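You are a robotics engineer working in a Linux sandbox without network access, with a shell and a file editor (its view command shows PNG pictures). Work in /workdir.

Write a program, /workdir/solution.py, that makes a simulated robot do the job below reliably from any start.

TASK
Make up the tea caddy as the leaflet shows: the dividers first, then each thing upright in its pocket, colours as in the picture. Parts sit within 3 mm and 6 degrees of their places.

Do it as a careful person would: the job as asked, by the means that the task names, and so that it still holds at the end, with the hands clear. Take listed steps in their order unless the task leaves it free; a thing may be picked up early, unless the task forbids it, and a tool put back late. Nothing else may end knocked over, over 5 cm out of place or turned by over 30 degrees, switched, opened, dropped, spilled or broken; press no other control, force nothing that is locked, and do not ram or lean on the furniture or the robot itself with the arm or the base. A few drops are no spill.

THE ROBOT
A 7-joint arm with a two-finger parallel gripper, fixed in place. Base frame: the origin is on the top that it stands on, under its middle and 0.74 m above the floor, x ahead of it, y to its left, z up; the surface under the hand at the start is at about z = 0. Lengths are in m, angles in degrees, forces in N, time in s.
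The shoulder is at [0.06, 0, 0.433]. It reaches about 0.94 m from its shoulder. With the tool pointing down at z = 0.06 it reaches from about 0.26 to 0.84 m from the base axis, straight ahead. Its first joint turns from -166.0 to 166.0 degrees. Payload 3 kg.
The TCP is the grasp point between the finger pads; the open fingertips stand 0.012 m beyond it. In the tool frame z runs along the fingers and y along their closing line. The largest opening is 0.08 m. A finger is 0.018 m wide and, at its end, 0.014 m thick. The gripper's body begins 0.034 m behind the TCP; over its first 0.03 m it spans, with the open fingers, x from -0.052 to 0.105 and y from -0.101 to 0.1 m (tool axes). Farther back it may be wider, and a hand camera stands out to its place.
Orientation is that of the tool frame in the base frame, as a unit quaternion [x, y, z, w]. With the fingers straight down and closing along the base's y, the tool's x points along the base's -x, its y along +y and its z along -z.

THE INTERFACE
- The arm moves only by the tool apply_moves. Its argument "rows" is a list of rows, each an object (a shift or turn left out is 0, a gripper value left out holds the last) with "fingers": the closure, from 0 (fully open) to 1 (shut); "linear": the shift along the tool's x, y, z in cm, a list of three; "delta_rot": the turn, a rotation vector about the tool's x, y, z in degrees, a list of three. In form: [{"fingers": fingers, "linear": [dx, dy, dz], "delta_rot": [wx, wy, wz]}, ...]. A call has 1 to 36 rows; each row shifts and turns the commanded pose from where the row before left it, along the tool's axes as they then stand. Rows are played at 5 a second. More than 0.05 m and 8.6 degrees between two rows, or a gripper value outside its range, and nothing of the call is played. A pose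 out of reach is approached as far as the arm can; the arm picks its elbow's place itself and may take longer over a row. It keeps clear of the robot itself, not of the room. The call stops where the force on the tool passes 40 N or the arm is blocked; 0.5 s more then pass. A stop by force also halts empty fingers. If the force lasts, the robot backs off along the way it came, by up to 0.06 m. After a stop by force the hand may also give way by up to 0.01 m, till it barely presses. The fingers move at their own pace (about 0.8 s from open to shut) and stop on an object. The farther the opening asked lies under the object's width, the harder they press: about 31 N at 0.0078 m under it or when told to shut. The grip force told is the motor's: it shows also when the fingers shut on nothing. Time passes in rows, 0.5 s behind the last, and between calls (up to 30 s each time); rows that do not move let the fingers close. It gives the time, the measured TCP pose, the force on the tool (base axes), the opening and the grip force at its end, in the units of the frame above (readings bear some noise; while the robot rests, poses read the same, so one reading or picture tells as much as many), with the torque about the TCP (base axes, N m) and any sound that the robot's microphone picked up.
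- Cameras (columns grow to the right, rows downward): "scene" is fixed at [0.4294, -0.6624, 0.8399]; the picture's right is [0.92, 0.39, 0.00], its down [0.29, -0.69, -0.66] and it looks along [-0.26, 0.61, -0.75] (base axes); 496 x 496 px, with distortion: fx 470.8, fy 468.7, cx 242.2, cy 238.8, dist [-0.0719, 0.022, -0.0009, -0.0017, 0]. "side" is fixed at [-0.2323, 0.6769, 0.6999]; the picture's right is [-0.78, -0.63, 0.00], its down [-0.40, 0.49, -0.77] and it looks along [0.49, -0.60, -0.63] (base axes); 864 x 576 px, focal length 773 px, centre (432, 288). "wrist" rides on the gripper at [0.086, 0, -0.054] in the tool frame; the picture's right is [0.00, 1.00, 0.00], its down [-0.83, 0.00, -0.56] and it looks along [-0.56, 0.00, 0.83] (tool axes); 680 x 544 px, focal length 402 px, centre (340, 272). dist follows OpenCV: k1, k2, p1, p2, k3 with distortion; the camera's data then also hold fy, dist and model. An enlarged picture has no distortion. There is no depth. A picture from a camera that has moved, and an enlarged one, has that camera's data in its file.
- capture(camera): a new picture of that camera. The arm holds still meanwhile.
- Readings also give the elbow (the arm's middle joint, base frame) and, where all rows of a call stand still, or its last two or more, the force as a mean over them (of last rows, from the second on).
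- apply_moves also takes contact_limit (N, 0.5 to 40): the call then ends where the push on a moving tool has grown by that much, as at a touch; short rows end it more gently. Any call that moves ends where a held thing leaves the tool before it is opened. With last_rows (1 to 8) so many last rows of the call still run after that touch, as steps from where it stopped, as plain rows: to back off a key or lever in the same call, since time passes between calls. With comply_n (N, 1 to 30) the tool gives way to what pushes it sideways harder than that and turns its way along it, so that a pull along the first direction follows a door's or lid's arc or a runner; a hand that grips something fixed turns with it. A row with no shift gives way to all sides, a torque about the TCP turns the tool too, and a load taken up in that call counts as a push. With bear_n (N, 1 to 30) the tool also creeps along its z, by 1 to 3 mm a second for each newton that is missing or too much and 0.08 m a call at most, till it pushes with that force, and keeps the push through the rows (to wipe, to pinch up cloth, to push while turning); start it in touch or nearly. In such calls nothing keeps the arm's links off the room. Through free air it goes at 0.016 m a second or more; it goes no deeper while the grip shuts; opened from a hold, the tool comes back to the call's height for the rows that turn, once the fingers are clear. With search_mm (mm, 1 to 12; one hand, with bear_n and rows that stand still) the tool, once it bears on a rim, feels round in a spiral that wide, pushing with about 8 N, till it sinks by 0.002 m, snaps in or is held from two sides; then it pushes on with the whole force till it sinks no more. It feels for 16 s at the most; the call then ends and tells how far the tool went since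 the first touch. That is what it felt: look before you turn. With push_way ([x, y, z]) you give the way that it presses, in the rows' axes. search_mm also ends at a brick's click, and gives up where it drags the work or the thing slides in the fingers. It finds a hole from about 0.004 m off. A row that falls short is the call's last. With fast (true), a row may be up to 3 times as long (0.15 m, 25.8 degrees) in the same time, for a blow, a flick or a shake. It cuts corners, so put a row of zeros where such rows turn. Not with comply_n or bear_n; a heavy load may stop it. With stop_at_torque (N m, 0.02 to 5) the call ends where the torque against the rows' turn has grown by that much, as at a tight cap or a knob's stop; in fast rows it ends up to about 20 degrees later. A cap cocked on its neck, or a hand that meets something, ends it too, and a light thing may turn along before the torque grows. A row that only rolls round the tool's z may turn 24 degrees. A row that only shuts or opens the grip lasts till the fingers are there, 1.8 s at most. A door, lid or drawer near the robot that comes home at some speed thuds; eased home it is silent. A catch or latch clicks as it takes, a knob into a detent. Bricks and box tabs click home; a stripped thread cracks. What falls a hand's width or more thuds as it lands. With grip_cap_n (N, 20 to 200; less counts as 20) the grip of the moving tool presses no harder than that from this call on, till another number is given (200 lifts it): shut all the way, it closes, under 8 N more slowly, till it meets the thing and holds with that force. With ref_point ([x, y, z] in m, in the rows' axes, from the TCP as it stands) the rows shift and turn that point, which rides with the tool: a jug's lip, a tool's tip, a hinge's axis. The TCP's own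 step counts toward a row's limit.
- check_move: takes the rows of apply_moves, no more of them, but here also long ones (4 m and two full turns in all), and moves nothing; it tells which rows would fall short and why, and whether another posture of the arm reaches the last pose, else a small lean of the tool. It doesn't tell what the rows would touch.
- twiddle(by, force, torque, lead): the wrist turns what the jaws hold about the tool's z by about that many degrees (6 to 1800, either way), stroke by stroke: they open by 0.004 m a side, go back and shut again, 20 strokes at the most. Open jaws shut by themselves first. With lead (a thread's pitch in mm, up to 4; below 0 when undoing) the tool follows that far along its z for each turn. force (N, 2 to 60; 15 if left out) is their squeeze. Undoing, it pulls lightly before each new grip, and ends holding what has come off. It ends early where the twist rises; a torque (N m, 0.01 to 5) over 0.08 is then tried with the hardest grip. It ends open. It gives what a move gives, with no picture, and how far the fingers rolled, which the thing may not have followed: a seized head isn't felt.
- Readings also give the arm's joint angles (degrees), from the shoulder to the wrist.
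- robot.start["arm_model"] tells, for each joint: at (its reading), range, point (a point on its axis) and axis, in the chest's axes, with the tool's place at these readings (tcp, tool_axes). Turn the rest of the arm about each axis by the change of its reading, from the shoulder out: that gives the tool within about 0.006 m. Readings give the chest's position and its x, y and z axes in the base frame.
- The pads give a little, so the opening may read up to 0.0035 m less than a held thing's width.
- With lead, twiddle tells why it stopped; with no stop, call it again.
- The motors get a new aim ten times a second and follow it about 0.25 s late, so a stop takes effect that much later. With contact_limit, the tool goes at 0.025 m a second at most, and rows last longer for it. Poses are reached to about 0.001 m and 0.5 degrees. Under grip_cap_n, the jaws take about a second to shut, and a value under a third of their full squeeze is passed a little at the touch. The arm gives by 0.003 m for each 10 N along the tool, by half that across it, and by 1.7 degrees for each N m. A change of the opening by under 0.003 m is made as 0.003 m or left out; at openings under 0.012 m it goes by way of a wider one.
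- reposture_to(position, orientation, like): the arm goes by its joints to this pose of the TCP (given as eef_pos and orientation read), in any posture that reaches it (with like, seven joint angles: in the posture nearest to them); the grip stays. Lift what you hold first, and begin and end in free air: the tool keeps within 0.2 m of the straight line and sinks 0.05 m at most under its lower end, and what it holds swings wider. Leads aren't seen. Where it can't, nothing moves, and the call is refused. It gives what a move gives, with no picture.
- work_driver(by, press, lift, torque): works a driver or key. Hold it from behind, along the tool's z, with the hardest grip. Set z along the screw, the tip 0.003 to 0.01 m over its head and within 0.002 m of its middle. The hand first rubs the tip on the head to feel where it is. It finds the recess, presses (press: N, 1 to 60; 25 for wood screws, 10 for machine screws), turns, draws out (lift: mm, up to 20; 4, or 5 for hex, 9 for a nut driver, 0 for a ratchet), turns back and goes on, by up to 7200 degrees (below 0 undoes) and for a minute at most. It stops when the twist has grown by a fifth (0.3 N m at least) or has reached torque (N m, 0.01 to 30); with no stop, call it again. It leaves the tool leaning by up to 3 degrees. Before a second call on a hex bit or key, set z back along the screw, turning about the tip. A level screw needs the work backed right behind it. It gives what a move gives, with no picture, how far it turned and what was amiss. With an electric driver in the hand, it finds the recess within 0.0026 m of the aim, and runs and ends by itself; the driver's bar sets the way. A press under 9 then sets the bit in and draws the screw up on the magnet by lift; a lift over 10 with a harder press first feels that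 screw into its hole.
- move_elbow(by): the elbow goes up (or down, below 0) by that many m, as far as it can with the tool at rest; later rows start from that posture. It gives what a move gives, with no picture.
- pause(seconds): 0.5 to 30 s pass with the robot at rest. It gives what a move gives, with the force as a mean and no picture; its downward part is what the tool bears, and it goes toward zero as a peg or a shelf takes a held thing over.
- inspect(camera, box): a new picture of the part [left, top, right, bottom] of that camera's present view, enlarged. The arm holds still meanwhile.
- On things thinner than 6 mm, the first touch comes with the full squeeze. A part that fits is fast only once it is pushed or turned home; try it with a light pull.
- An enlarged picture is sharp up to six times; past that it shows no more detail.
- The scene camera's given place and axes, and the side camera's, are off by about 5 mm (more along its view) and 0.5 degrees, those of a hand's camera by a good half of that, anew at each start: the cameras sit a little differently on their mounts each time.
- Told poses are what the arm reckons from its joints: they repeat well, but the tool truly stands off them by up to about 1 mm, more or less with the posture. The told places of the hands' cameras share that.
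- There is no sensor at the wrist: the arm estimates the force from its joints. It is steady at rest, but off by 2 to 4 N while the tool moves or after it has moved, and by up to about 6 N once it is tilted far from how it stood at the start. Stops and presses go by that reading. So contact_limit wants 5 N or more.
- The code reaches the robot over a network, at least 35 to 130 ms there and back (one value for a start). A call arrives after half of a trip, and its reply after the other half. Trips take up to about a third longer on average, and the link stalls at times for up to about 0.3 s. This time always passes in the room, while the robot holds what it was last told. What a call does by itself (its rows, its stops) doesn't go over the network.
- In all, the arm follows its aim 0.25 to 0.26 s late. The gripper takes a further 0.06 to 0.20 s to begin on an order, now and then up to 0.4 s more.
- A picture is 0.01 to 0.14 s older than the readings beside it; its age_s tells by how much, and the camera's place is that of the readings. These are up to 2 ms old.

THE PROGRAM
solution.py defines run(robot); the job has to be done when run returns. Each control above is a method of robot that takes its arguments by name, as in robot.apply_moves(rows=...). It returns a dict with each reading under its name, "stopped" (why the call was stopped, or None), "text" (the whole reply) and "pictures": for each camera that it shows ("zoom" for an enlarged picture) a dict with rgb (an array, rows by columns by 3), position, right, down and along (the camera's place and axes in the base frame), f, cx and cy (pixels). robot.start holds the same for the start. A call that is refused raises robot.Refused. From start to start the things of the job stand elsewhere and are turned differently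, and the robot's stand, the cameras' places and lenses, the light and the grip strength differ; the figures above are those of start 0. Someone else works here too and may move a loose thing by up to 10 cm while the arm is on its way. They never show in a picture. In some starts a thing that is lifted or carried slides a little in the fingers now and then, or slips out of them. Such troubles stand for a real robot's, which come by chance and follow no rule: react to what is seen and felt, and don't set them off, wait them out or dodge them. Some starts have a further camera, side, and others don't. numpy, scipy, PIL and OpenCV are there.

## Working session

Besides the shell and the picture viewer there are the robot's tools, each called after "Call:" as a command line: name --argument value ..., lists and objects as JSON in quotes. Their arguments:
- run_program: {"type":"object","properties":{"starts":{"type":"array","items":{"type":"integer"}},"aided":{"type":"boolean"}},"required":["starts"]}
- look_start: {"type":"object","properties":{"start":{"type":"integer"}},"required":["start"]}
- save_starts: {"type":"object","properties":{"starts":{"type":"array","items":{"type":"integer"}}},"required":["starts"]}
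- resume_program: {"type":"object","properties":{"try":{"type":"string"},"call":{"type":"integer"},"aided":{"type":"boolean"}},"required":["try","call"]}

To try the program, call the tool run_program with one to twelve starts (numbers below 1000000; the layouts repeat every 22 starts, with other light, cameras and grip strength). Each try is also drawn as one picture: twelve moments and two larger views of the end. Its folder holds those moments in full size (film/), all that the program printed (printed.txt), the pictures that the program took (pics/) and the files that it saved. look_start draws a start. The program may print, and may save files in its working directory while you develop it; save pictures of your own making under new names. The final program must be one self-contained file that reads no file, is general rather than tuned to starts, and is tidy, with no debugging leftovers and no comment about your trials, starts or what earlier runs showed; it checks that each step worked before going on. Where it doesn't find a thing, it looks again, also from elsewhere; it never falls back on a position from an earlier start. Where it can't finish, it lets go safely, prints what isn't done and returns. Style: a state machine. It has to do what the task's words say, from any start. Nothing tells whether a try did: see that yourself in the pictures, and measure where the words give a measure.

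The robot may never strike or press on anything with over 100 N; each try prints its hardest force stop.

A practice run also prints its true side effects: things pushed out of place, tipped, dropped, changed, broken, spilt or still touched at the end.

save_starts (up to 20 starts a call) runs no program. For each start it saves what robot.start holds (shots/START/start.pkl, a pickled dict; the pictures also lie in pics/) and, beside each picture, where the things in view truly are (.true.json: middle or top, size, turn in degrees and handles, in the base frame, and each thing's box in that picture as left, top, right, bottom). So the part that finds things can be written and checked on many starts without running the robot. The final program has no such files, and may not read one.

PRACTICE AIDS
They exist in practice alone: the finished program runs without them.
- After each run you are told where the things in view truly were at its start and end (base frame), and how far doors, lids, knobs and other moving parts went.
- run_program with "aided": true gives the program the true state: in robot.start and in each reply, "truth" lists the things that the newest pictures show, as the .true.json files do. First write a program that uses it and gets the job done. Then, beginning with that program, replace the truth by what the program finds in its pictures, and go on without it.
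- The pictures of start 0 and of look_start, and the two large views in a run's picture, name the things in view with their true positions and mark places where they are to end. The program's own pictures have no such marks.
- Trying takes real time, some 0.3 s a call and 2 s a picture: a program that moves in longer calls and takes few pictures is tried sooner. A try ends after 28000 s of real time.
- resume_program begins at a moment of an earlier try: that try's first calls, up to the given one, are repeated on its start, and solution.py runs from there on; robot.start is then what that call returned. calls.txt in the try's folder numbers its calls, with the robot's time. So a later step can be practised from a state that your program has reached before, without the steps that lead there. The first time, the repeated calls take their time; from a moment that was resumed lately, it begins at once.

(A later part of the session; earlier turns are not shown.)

View /workdir/v/s.png

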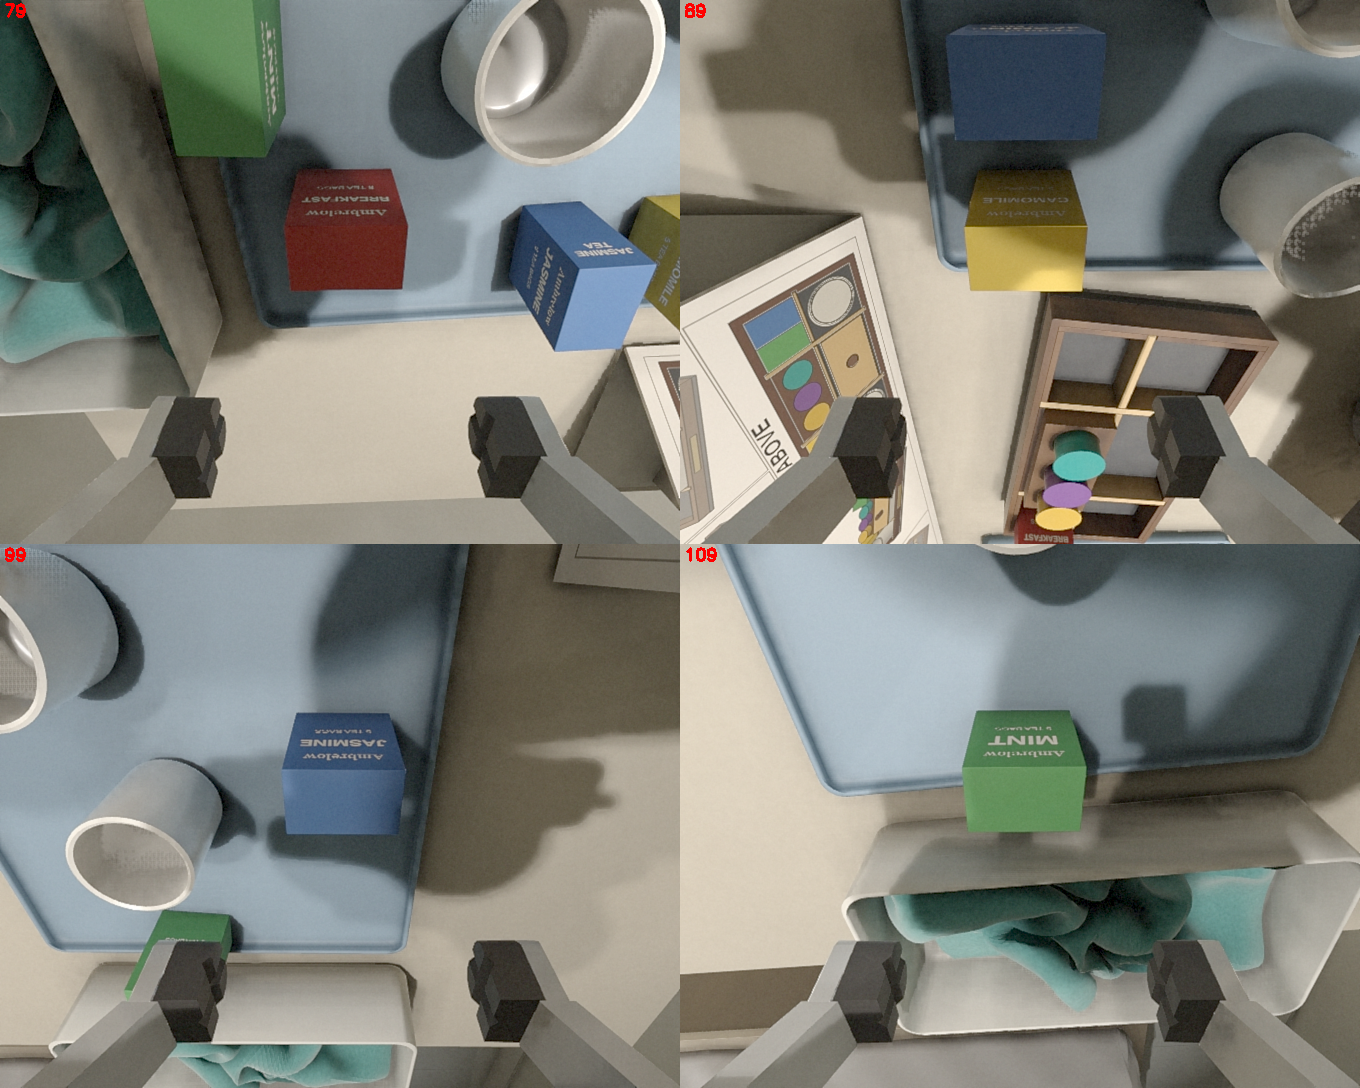

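```bash
cd /workdir && ls && wc -l src/* && cat build.sh && cat summ.py
```

```text
ba.py
body.py
build.sh
dev.py
devr.py
devv.py
dims.py
dims2.py
exp
explib.py
kin.py
lib.py
mont.py
offs.py
old
pics
runs
shots
solution.py
src
start0
sub.py
summ.py
summ.txt
summ2.py
tasm.py
tdet.py
tfit.py
tplan.py
tpod.py
tshow.py
v
  128 src/00_head.py
  127 src/10_kin.py
  242 src/20_shapes.py
  279 src/30_vision.py
  147 src/40_detect.py
  191 src/50_plan.py
  204 src/60_parts.py
  108 src/70_arm.py
  570 src/80_job.py
 1996 total
#!/bin/bash
# usage: build.sh [exp file]; with an exp file its run() replaces the real one
cd /workdir; cat src/*.py > lib.py; cat lib.py $1 > solution.py; python3 -c "import ast;ast.parse(open('solution.py').read())"
# usage: python3 summ.py runs/019*   -> anomalies of traced runs
import sys,re
def vec(s): return [float(x) for x in s.split()]
for d in sys.argv[1:]:
    print('==',d); state=''; last=None; refused=0; circ=[]
    for l in open(d+'/printed.txt'):
        l=l.rstrip()
        if not l or l.startswith('...'): continue
        if re.match(r'[A-Z]{4,} ',l) and not l.startswith(('END','FINAL')):
            if circ: print('  ',state,'circles',' '.join(circ)); circ=[]
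            state=l.split(' t=')[0]
            if l.startswith('GRASP'): last=None
            if l.startswith(('FIND','SLIDE')): print('  ',l)
            continue
        m=re.match(r'\s+p(\d+) held sup \[(.*?)\] gap (\S+) d \[(.*?)\](.*)',l)
        if m:
            s,dv=vec(m[2]),vec(m[4])
            if max(s)<0.45 or (last and max(abs(a-b) for a,b in zip(dv,last))>0.6) or (not last and max(map(abs,dv))>1.6): print('  ',state,'|',re.sub(r'\s+',' ',l)[:150], 'was',last)
            last=dv; continue
        m=re.match(r'\s+p(\d+) (.*?) sup \[(.*?)\] len (\d+) moved \[(.*?)\]',l)
        if m:
            if (max(vec(m[3]))<0.48 and not (m[2]=='sugar pot' and 'lid' in state)) or max(map(abs,vec(m[5])))>2.2: print('  ',state,'|',re.sub(r'\s+',' ',l)[:140])
            continue
        if l.startswith('     insp'):
            m=re.match(r'\s+insp (.*?) sup (\S+) len (\d+) off \[(.*?)\]',l); o=vec(m[4])
            if int(m[3])>60 and (float(m[2])<0.36 or max(map(abs,o[:3]))>2.2 or max(map(abs,o[3:]))>3.5): print('  ',re.sub(r'\s+',' ',l))
            continue
        if 'REFUSED' in l: refused+=1; continue
        if 'circle' in l: w=l.split(); circ.append(w[1]+'@'+w[3]); continue
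        if 'stopped' in l and l.startswith('   #'):
            if not state.startswith('INSERT') or 'touch' not in l: print('  ',state,'|',l.strip()[:170])
            continue
        if l.startswith('   plan'):
            if 'spot' in l or float(l.split('cost')[1].split()[0])>700: print('  ',l.strip())
            continue
        if l.startswith('   seat') or l.startswith('   inserted') or l.startswith('   mount'): continue
        if l.startswith('   ') and state.startswith('SURVEY'):
            if 'None' in l: print('  ',l.strip())
            continue
        print('  ',l[:200] if l.startswith(('END','FINAL','The','Not')) else state+' > '+l[:200], 'refused %d'%refused if l.startswith('END') else '')
```

```bash
cd /workdir && cat src/80_job*
```

```text
# ------------------------------------------------------------ the machine

FAINTLY_SEEN, SEEN, WELL_SEEN, CLEARLY_BETTER = 0.33, 0.42, 0.55, 0.1
JUST_GRASPED = (0.8, 0.7, 0.5, 0.4, 0.15, 0.5)
HELD_STEADY = (0.2, 0.3, 0.15, 0.3, 0.1, 0.3)
HELD_PIVOTED = (0.2, 0.5, 0.4, 0.5, 3.0, 0.5)
HELD_SLID = (1.0, 0.7, 3.5, 1.2, 3.0, 1.2)
HELD_SANK = (1.0, 0.7, 3.5, 1.2, 0.6, 1.2)
PIVOTS = (-36, -24, -12, 12, 24, 36)
MOST_SETBACKS = 6
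MOST_STEPS = 900
SURVEY_HEIGHT = 0.42
MOST_MISSES = 4
MOST_OPENINGS = 25
HOVER, PRESS, SPOT_DEPTH = 4 * MM, 2.2 * MM, 8 * MM
CIRCLES = MM * np.array([1.2, 1.8, 2.4, 3.0])


class State(Enum):
    SURVEY = auto()
    FIND = auto()
    CHOOSE = auto()
    APPROACH = auto()
    GRASP = auto()
    SLIDE = auto()
    CARRY = auto()
    ALIGN = auto()
    INSERT = auto()
    RELEASE = auto()
    INSPECT = auto()
    RETIRE = auto()
    DONE = auto()


@dataclass
class Transfer:
    """A part on its way to its place, or to a spot on the table."""
    part: Thing
    grip: Grip
    station: Station
    spot: np.ndarray = None
    spin: np.ndarray = None
    grasped: np.ndarray = None
    in_hand: np.ndarray = None
    misses: int = 0

    @property
    def target(self):
        return self.part.holder.pose @ self.part.place if self.spot is None else self.spot

    @property
    def depth(self):
        return self.part.depth if self.spot is None else SPOT_DEPTH

    def tool_at(self, height):
        """The tool pose that holds the part so high over its target."""
        return shifted(self.target @ self.spin @ inverse(self.in_hand), height * Z)

    def foot_heights(self, tool):
        """How high over its target the corners of the part's foot are at a tool pose."""
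        return moved(tool @ self.in_hand, self.part.shape.corners)[:, 2] - self.target[2, 3]

    def slide_since(self, in_hand):
        corners = self.part.shape.corners
        return np.linalg.norm(moved(self.in_hand, corners) - moved(in_hand, corners), axis=1).max()


def azimuth_of(point):
    return np.degrees(np.arctan2(point[1], point[0]))


def overviews(reach=0.44, height=0.62, azimuths=(-63, -21, 21, 63), yaw=0):
    return [looking_down(turn(2, azimuth) @ (reach, 0, height), azimuth + yaw, CAMERA_LEAN) for azimuth in azimuths]


def close_views(point, height, yaws):
    """Tool poses that look down on a point, with the camera turned in different ways."""
    azimuth = azimuth_of(point)
    camera = turn(2, azimuth) @ (max(np.hypot(*point[:2]), 0.34), 0, height)
    return [looking_down(camera, azimuth + yaw, 25 if yaw else CAMERA_LEAN) for yaw in yaws]


def raised_views(tool):
    """Tool poses over this one at which a held part stays upright."""
    spot = tool[:3, 3] + max(0.36 / np.hypot(*tool[:2, 3]) - 1, 0) * tool[:3, 3] * (1, 1, 0)
    return [frame(spot + rise * Z, turn(2, yaw) @ tool[:3, :3]) for rise in (0.12, 0.24) for yaw in (0, 60, -60)]


def side_views(pose):
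    """Tool poses that look at the long sides of a thing, aslant."""
    return [looking_down(pose[:3, 3] + turn(2, yaw) @ (-back, 0, height), yaw, lean)
            for back, height, lean in ((0.15, 0.24, 5), (0.09, 0.3, 22), (0.2, 0.32, 8))
            for yaw in yaw_of(pose) + np.array([90, -90])]


def corner_error(shape, pose, wanted):
    """How far sideways the foot of a thing is from where it should be, at worst."""
    corners = shape.corners * bool(shape.period)
    return np.linalg.norm((moved(pose, corners) - moved(wanted, corners))[:, :2], axis=1).max()


class Job:
    """The state machine: each state is a method that acts, checks the outcome and names the next state."""

    def __init__(self, robot):
        self.arm, self.table = Arm(robot), Table()
        self.transfer = None
        self.slid = False

    def run(self):
        state = State.SURVEY
        for _ in range(MOST_STEPS):
            state = getattr(self, state.name.lower())()
            if state is State.DONE:
                return
        self.retire()

    # Looking

    @property
    def holding(self):
        return self.transfer is not None and self.transfer.in_hand is not None

    def swing(self, station):
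        if not self.holding:
            return self.arm.swing(station, self.table.tall())
        shape = self.transfer.part.shape
        load = moved(self.transfer.in_hand, surface_points(shape.solids, 0.03))
        return self.arm.swing(station, self.table.tall(), load, 22 if shape is POT else 40)

    def views_from(self, poses):
        """Yields a view from each of the poses that the arm can get to."""
        for pose in poses:
            tall = self.table.tall()
            postures, costs = good_postures([pose], tall)
            clear = least_gap(tall + ROBOT, moved(pose, HAND_OUTLINE)).min() > 0.03
            if clear and len(costs) and self.swing(Station(pose, pose, postures, costs)):
                yield self.look()

    def look(self, spreads=HELD_STEADY, free=True):
        """A new view; a held part is measured in it."""
        view = self.arm.look(free)
        if self.holding:
            self.measure_held(view, spreads)
        return view

    def measure_held(self, view, spreads):
        """Finds how the part lies in the fingers: about as before, or else slid or swung between the pads."""
        transfer, part = self.transfer, self.transfer.part

        def sight(pivot, spreads):
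            guess = view.tool @ PADS @ frame(rotation=turn(1, pivot)) @ inverse(PADS) @ transfer.grasped
            return fit(view, self.table.model(part), guess, doubt_in_hand(view.tool, guess, spreads))

        steady, slid = sight(0, spreads), sight(0, HELD_SANK if part.shape is LONG_DIVIDER else HELD_SLID)
        likely = spreads is HELD_PIVOTED or slid.pose[2, 3] < steady.pose[2, 3] + 0.5 * MM
        seen = slid if slid.support > steady.support + CLEARLY_BETTER * (1 if likely else 2.5) else steady
        if seen.support < WELL_SEEN:
            swung = max((sight(pivot, HELD_SLID) for pivot in PIVOTS), key=lambda sighting: sighting.support)
            seen = swung if swung.support > max(WELL_SEEN, seen.support + 2 * CLEARLY_BETTER) else seen
        part.pose, transfer.in_hand = seen.pose, inverse(view.tool) @ seen.pose
        if seen is not steady or spreads is not HELD_STEADY:
            transfer.grasped = transfer.in_hand
        view.load = part.solids

    def locate(self, thing, view, tilt):
        """A sighting of a standing thing, about where it is taken to be."""
        level = flat(*thing.pose[:3, 3], yaw_of(thing.pose))
        seen, pushed = (self.table.sight(thing, view, prior, level)
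                        for prior in (doubt(0.8, 0.5, tilt, 0.4), doubt(4, 1 + tilt, tilt, 2.5)))
        return pushed if pushed.support > max(SEEN, seen.support + CLEARLY_BETTER) else seen

    def track(self, thing, view, tilt=0.12):
        """Updates the pose of a standing thing from a view; False if it is not about where it was."""
        seen = self.locate(thing, view, tilt)
        shown = seen.support > (FAINTLY_SEEN if thing is self.table.caddy or thing.setbacks > 1 else SEEN)
        if shown:
            thing.pose = seen.pose
        return shown

    def learn_facing(self, thing):
        for view in self.views_from(side_views(thing.pose)):
            if not self.track(thing, view):
                return thing.lose()
            self.table.note_facing(thing, [self.table.sight(thing, view, doubt(0.5, 0.5, 0.1, 0.3))])
            if thing.facing_known:
                return

    def survey(self):
        """Finds the caddy, calibrates the camera on it and finds the rest."""
        arm, table, caddy = self.arm, self.table, self.table.caddy
        arm.rise_to(SURVEY_HEIGHT)
        views = list(self.views_from(overviews()))
        further = self.views_from(overviews(0.36, 0.55, (40, 0, -40, -90, 90), 60))
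        for thing in (caddy, table.leaflet):
            while not table.discover(thing, views, SURE_CREDIT, drift=5):
                views.append(next(further, None))
                if views[-1] is None:
                    return State.RETIRE
        views += self.views_from(close_views(caddy.pose[:3, 3], 0.36, (90, 0, -90)))
        arm.mount = table.refine([caddy], views, arm.mount, 4)
        table.discover(table.tub, views, 0.1)
        found = [caddy] + [part for part in table.by_size if table.discover(part, views, SURE_CREDIT)]
        arm.mount = table.refine(found, views, arm.mount, 1.5)
        for thing in found:
            if thing.shape.gaps:
                table.note_facing(thing, [table.sight(thing, view, doubt(1, 1, 0.2, 0.4)) for view in views])
        return State.CHOOSE

    def missing(self):
        return [thing for thing in [self.table.caddy] + self.table.by_size
                if thing.pose is None and not thing.seated and thing.setbacks < MOST_SETBACKS]

    def find(self):
        """Looks for the missing things, first around where they were last seen and then all over the table."""
        table, missing, views = self.table, self.missing(), []
        if self.holding:
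            missing, poses = [table.caddy], raised_views(self.transfer.station.above)
        else:
            poses = [pose for thing in missing[:2] if thing.last_seen is not None
                     for pose in close_views(thing.last_seen, 0.42, (0, 70, -70))]
            poses += overviews(0.58, 0.5, (70, 35, -35, -70)) + overviews(0.36, 0.5, (-95, -60, -25, 25, 60, 95), 50)
        self.arm.rise_to(0.16)
        for view in self.views_from(poses):
            found = [thing.pose is not None or table.recognise(thing, view)
                     or table.discover(thing, [view], SURE_CREDIT, views) for thing in missing]
            views.append(view)
            if all(found):
                break
        for thing in missing:
            if thing.pose is None and not table.discover(thing, views, LEAST_CREDIT):
                thing.setbacks += 1 if self.holding else MOST_SETBACKS // 2
            elif thing.shape.gaps:
                table.note_facing(thing, [table.sight(thing, view, doubt(1, 1, 0.2, 0.4)) for view in views])
        if not self.holding:
            return State.CHOOSE
        return State.CARRY if table.caddy.pose is not None and table.caddy.facing_known else self.put_aside("no caddy")

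    # Planning

    def choose(self):
        """Picks the next part in the leaflet's order that the hand can take to its place."""
        table, self.transfer = self.table, None
        if self.missing():
            return State.FIND
        if table.caddy.pose is None:
            return State.RETIRE
        if not self.slid:
            self.slid, self.transfer = True, self.plan_slide()
        for step in table.steps:
            waiting = [part for part in step if not part.seated and part.pose is not None
                       and part.setbacks < MOST_SETBACKS and (part.holder is table.caddy or part.holder.seated)]
            for part in [table.caddy] + waiting:
                if not part.facing_known and self.transfer is None:
                    self.learn_facing(part)
                    if part.pose is None:
                        return State.FIND
            for plan in (self.plan, self.plan_detour):
                for part in waiting:
                    self.transfer = self.transfer or plan(part)
            if self.transfer:
                return State.APPROACH
            if step[0].shape in DIVIDERS and not all(part.seated for part in step):
                break
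        return State.INSPECT

    def plan(self, part, spot=None, grips=None):
        target = part.holder.pose @ part.place if spot is None else spot
        found = best_transfer(grips or part.grips, part.pose, target, turns_of(part.shape),
                              self.table.site(part, part.pose), self.table.site(part, target), self.arm.joints)
        return found and Transfer(part, *found, spot)

    def plan_if(self, part, mover, pose):
        """Whether a part could be taken to its place if a thing stood elsewhere."""
        actual, mover.pose = mover.pose, pose
        possible = self.plan(part) is not None
        mover.pose = actual
        return possible

    def plan_detour(self, part):
        """Plans to set a part, or a neighbour that is in its way, down on a free spot."""
        def away(other):
            return distance(other.pose, part.pose)[0]

        loose = [other for other in self.table.parts if not other.seated and other.pose is not None
                 and other.shape not in DIVIDERS and away(other) < 0.15]
        for mover in sorted(loose, key=away):
            if mover is not part and not self.plan_if(part, mover, None):
                continue
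            for spot in self.table.spots_for(mover)[:6]:
                transfer = self.plan(mover, spot)
                if transfer and self.plan_if(part, mover, spot):
                    return transfer
        return None

    def plan_slide(self):
        """Plans to slide the caddy a little outward if it stands too near the robot to work in."""
        caddy = self.table.caddy
        room = STAND.gap(moved(caddy.pose, CADDY.edges["point"]) * (1, 1, 0) + STAND.pose[2, 3] * Z).min()
        if room > 0.05:
            return None
        side = np.sign(caddy.pose[:3, 1] @ caddy.pose[:3, 3])
        return self.plan(caddy, shifted(caddy.pose, min(0.04, 0.075 - room) * side * caddy.pose[:3, 1]),
                         [grip for grip in caddy.grips if grip.tool[1, 3] * side > 0])

    # Handling

    def setback(self, reason, lost=False):
        """Gives up this try at a part, with the hand open and clear."""
        part, grip = self.transfer.part, self.transfer.grip
        print(f"{part.name}: {reason}")
        part.setbacks += 1
        part.bad_grips.append(grip)
        self.transfer.in_hand = None
        self.arm.set_gap(grip.ready)
        self.arm.rise_to(self.transfer.station.above[2, 3])
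        if lost:
            part.lose()
        return State.CHOOSE

    def approach(self):
        """Brings the open hand down to just over the part, watching the part on the way."""
        arm, part, grip = self.arm, self.transfer.part, self.transfer.grip
        planned = part.pose
        arm.set_gap(grip.ready)
        if not self.swing(self.transfer.station):
            return self.setback("no way to it")
        if not self.track(part, self.look()):
            return self.setback("not where it was", lost=True)
        if corner_error(part.shape, part.pose, planned) > 5 * MM:
            return State.CHOOSE
        over = part.shape.size[2] - grip.tool[2, 3] + FINGERTIP + 12 * MM
        if not arm.go(shifted(part.pose @ grip.tool, over * Z), touch=TOUCH):
            return self.setback("the hand was stopped over it")
        if not self.track(part, self.look()):
            return self.setback("not where it was", lost=True)
        return State.GRASP

    def gripping(self):
        gap, grip = self.arm.gap, self.transfer.grip
        return abs(gap - grip.held) < min(2.5 * MM, abs(gap - grip.asked))

    def grasp(self):
        arm, transfer = self.arm, self.transfer
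        part, grip = transfer.part, transfer.grip
        if not arm.go(part.pose @ grip.tool, 4 * MM, TOUCH):
            return self.setback("the fingers were stopped beside it")
        arm.set_gap(grip.asked, grip.squeeze)
        if not self.gripping():
            return self.setback("the fingers did not close on it", lost=True)
        if part is self.table.caddy:
            return State.SLIDE
        self.table.note_free_spot(part)
        transfer.grasped = transfer.in_hand = inverse(arm.look().tool) @ part.pose
        self.look(JUST_GRASPED)
        if not (arm.rise_to(transfer.station.above[2, 3]) and self.gripping()):
            return self.setback("it did not come up", lost=True)
        self.look()
        return State.CARRY

    def slide(self):
        arm, caddy, grip = self.arm, self.table.caddy, self.transfer.grip
        arm.go(self.transfer.spot @ grip.tool, 4 * MM, 4 * TOUCH)
        caddy.pose = arm.pose @ inverse(grip.tool)
        caddy.pose = flat(*caddy.pose[:2, 3], 0, yaw_of(caddy.pose))
        arm.set_gap(grip.loose)
        arm.rise_to(self.transfer.station.above[2, 3])
        if not self.track(caddy, self.look()):
            caddy.lose()
        return State.CHOOSE

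    def dropped(self):
        self.transfer.part.pose = self.arm.pose @ self.transfer.in_hand
        return self.setback("it slipped out of the fingers", lost=True)

    def carry(self):
        """Takes the part to over its target."""
        arm, transfer = self.arm, self.transfer
        site, choices = self.table.site(transfer.part, transfer.target), []
        for spin in turns_of(transfer.part.shape):
            station = site.station(transfer.target @ spin @ inverse(transfer.in_hand), transfer.grip.loose)
            if station:
                choices.append((station.nearest(arm.joints, 1)[1][0], spin, station))
        for _, transfer.spin, transfer.station in sorted(choices, key=lambda choice: choice[0])[:4]:
            arrived = self.swing(transfer.station)
            if not self.gripping():
                return self.dropped()
            if arrived:
                return State.ALIGN
        return self.put_aside("no way to its place")

    def put_aside(self, reason):
        """Sends the held part to a free spot instead, to be gripped anew."""
        transfer, part = self.transfer, self.transfer.part
        print(f"{part.name}: {reason}")
        part.setbacks += 1
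        part.bad_grips.append(transfer.grip)
        spots = self.table.spots_for(part)
        if not spots or part.setbacks > MOST_SETBACKS + 3:
            return State.RETIRE
        transfer.spot, transfer.misses = spots[part.setbacks % len(spots)], 0
        self.arm.rise_to(transfer.station.above[2, 3])
        return State.CARRY

    def measure(self):
        """Measures the held part and the caddy in one picture; False if the caddy is needed and gone."""
        view = self.look()
        return self.transfer.spot is not None or self.track(self.table.caddy, view)

    def sidestep(self):
        """The small shift that gives the part most room on its way down past its neighbours."""
        transfer = self.transfer
        foot = moved(transfer.target, surface_points(transfer.part.shape.solids[:1], 0.008) * (1, 1, 0))
        shifts = lattice([0, -2.5, 2.5], [0, -2.5, 2.5], [0]) * MM
        points = foot + shifts[:, None] + (transfer.depth + 2 * HOVER) * Z
        room = least_gap(self.table.solids(transfer.part), points).min(1)
        return shifts[np.argmax(np.minimum(room, 3 * MM) - 0.1 * np.abs(shifts).sum(1))]

    def align(self):
        """Lowers the part to just over its pocket, correcting its way by the pictures."""
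        arm, transfer = self.arm, self.transfer
        expected = transfer.target
        if not self.measure():
            self.table.caddy.lose()
            return State.FIND
        if distance(expected, transfer.target)[0] > 8 * MM:
            return State.CARRY
        aside, hover = self.sidestep(), transfer.depth + HOVER
        for height in (transfer.foot_heights(arm.pose).min() - HOVER, hover, hover):
            free = arm.go(shifted(transfer.tool_at(max(height, hover)), aside), touch=TOUCH)
            if not self.gripping():
                return self.dropped()
            if not free:
                return self.missed()
            if height == hover:
                wanted = transfer.tool_at(hover)
                self.measure()
                if corner_error(transfer.part.shape, *(tool @ transfer.in_hand for tool in (wanted, transfer.tool_at(hover)))) < MM:
                    break
        return State.INSERT

    def missed(self):
        """Lifts the part off what it has caught on, to try again."""
        transfer, holder, caddy = self.transfer, self.transfer.part.holder, self.table.caddy
        self.arm.rise_to(transfer.station.above[2, 3])
        if not self.gripping():
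            return self.dropped()
        self.look(HELD_PIVOTED)
        if transfer.spot is None and holder is not caddy:
            for view in self.views_from(raised_views(transfer.station.above)[-1:]):
                if self.track(caddy, view):
                    self.track(holder, view)
        transfer.misses += 1
        return State.CARRY if transfer.misses < MOST_MISSES else self.put_aside("it does not go in")

    def give(self, free):
        """How far over its aim the arm holds each corner of the part."""
        return self.transfer.foot_heights(self.arm.look(free).tool) - self.transfer.foot_heights(self.arm.aim)

    def ease_to(self, height, slack):
        """Presses the part lightly down to a height; while something holds it up, it circles, wider and deeper.

        The slack is the arm's give while the part hangs free.  False if the part stays caught or shifts in
        the fingers; a divider may tip, since the floor levels it again.
        """
        def caught():
            return give.max() > MM or min(np.ptp(give), np.ptp(give - slack)) > 0.5 * MM

        arm, transfer = self.arm, self.transfer
        arm.go(transfer.tool_at(height), 2 * MM)
        give, before = self.give(free=False), transfer.in_hand
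        if not caught():
            return True
        for radius in CIRCLES:
            arm.circle(transfer.tool_at(height - radius + CIRCLES[0]), radius)
            give = self.give(free=False)
            if not caught():
                break
        if transfer.part.shape not in DIVIDERS:
            self.look(HELD_PIVOTED, free=False)
        return give.max() < 1.3 * MM and transfer.slide_since(before) < 3 * MM

    def insert(self):
        """Feels the part into its pocket and lowers it until it stands on the floor."""
        arm, transfer = self.arm, self.transfer
        if not arm.go(transfer.tool_at(transfer.depth + HOVER / 2), touch=2 * TOUCH):
            return self.missed()
        slack, height = self.give(free=True), transfer.depth
        for _ in range(3):
            if not self.ease_to(height - PRESS, slack):
                break
            arm.go(transfer.tool_at(-PRESS), 2 * MM, TOUCH)
            height = transfer.foot_heights(arm.pose).mean()
            if height < min(4 * MM, transfer.depth / 2) and self.gripping():
                self.centre_holder(height)
                return State.RELEASE
        return self.missed()

    def centre_holder(self, height):
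        """Uses the inserted part to draw its holder back, if that has been pushed aside in its own pocket."""
        holder = self.transfer.part.holder
        if self.transfer.spot is None and holder.seated and not holder.in_place(holder.pose, 1.5 * MM):
            holder.seat = holder.place
            self.arm.go(self.transfer.tool_at(height))

    def let_go(self):
        """Opens the fingers, again and again if they stick to the part; whether they have come free."""
        for _ in range(MOST_OPENINGS):
            self.arm.set_gap(self.transfer.grip.loose)
            if not self.gripping():
                return True
        return False

    def release(self):
        """Lets go, draws the hand back and checks that the part has stayed in its place."""
        arm, transfer, part = self.arm, self.transfer, self.transfer.part
        if not self.let_go():
            arm.set_gap(transfer.grip.asked, transfer.grip.squeeze)
            return self.missed()
        transfer.in_hand = None
        arm.rise_to(transfer.station.above[2, 3])
        part.pose = transfer.target @ transfer.spin
        views = chain([self.look()], self.views_from(close_views(part.pose[:3, 3], 0.3, (0, 70, -70))))
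        view = next((view for view in views if self.track(part, view, tilt=1.5)), None)
        if view is None:
            return self.setback("not where it was put", lost=True)
        if transfer.spot is None:
            self.track(self.table.caddy, view)
            if not part.settle():
                return self.setback("not in its place")
        return State.CHOOSE

    # Finishing

    def inspect(self):
        """Looks over the caddy from several sides; a part that no view confirms in its place is taken up again."""
        table, caddy = self.table, self.table.caddy
        doubtful = {part: [] for part in table.parts if part.seated and not table.model(part).riders}
        self.arm.rise_to(0.16)
        for view in self.views_from(close_views(caddy.pose[:3, 3], 0.33, (0, 70, -70))):
            for part in list(doubtful) if self.track(caddy, view) else ():
                seen = table.sight(part, view, doubt(0.8, 0.5, 1.0, 0.4))
                if seen.support > SEEN and part.in_place(seen.pose, 3 * MM):
                    del doubtful[part]
                elif seen.length > 0.06:
                    doubtful[part].append(self.locate(part, view, 1.0))
        state = State.RETIRE
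        for part, sightings in doubtful.items():
            seen = max(sightings, key=lambda sighting: sighting.support, default=None)
            if seen and (seen.support < FAINTLY_SEEN or not part.in_place(seen.pose, 3 * MM)):
                print(f"{part.name}: it has left its place")
                part.lose()
                part.pose = seen.pose if seen.support > SEEN else None
                part.setbacks, state = part.setbacks + 2, State.CHOOSE
        return state

    def retire(self):
        """Lets go of anything that is held, lifts the hand clear and reports."""
        if self.holding:
            lowest = (self.arm.pose @ self.transfer.in_hand)[2, 3]
            self.arm.go(shifted(self.arm.pose, -lowest * Z), 5 * MM, TOUCH)
            self.arm.set_gap(self.transfer.grip.loose)
        self.arm.rise_to(0.2)
        undone = [part.name for part in self.table.parts if not part.seated]
        print("Not in place: " + ", ".join(undone) if undone else "The tea caddy is made up.")
        return State.DONE


def run(robot):
    Job(robot).run()
```

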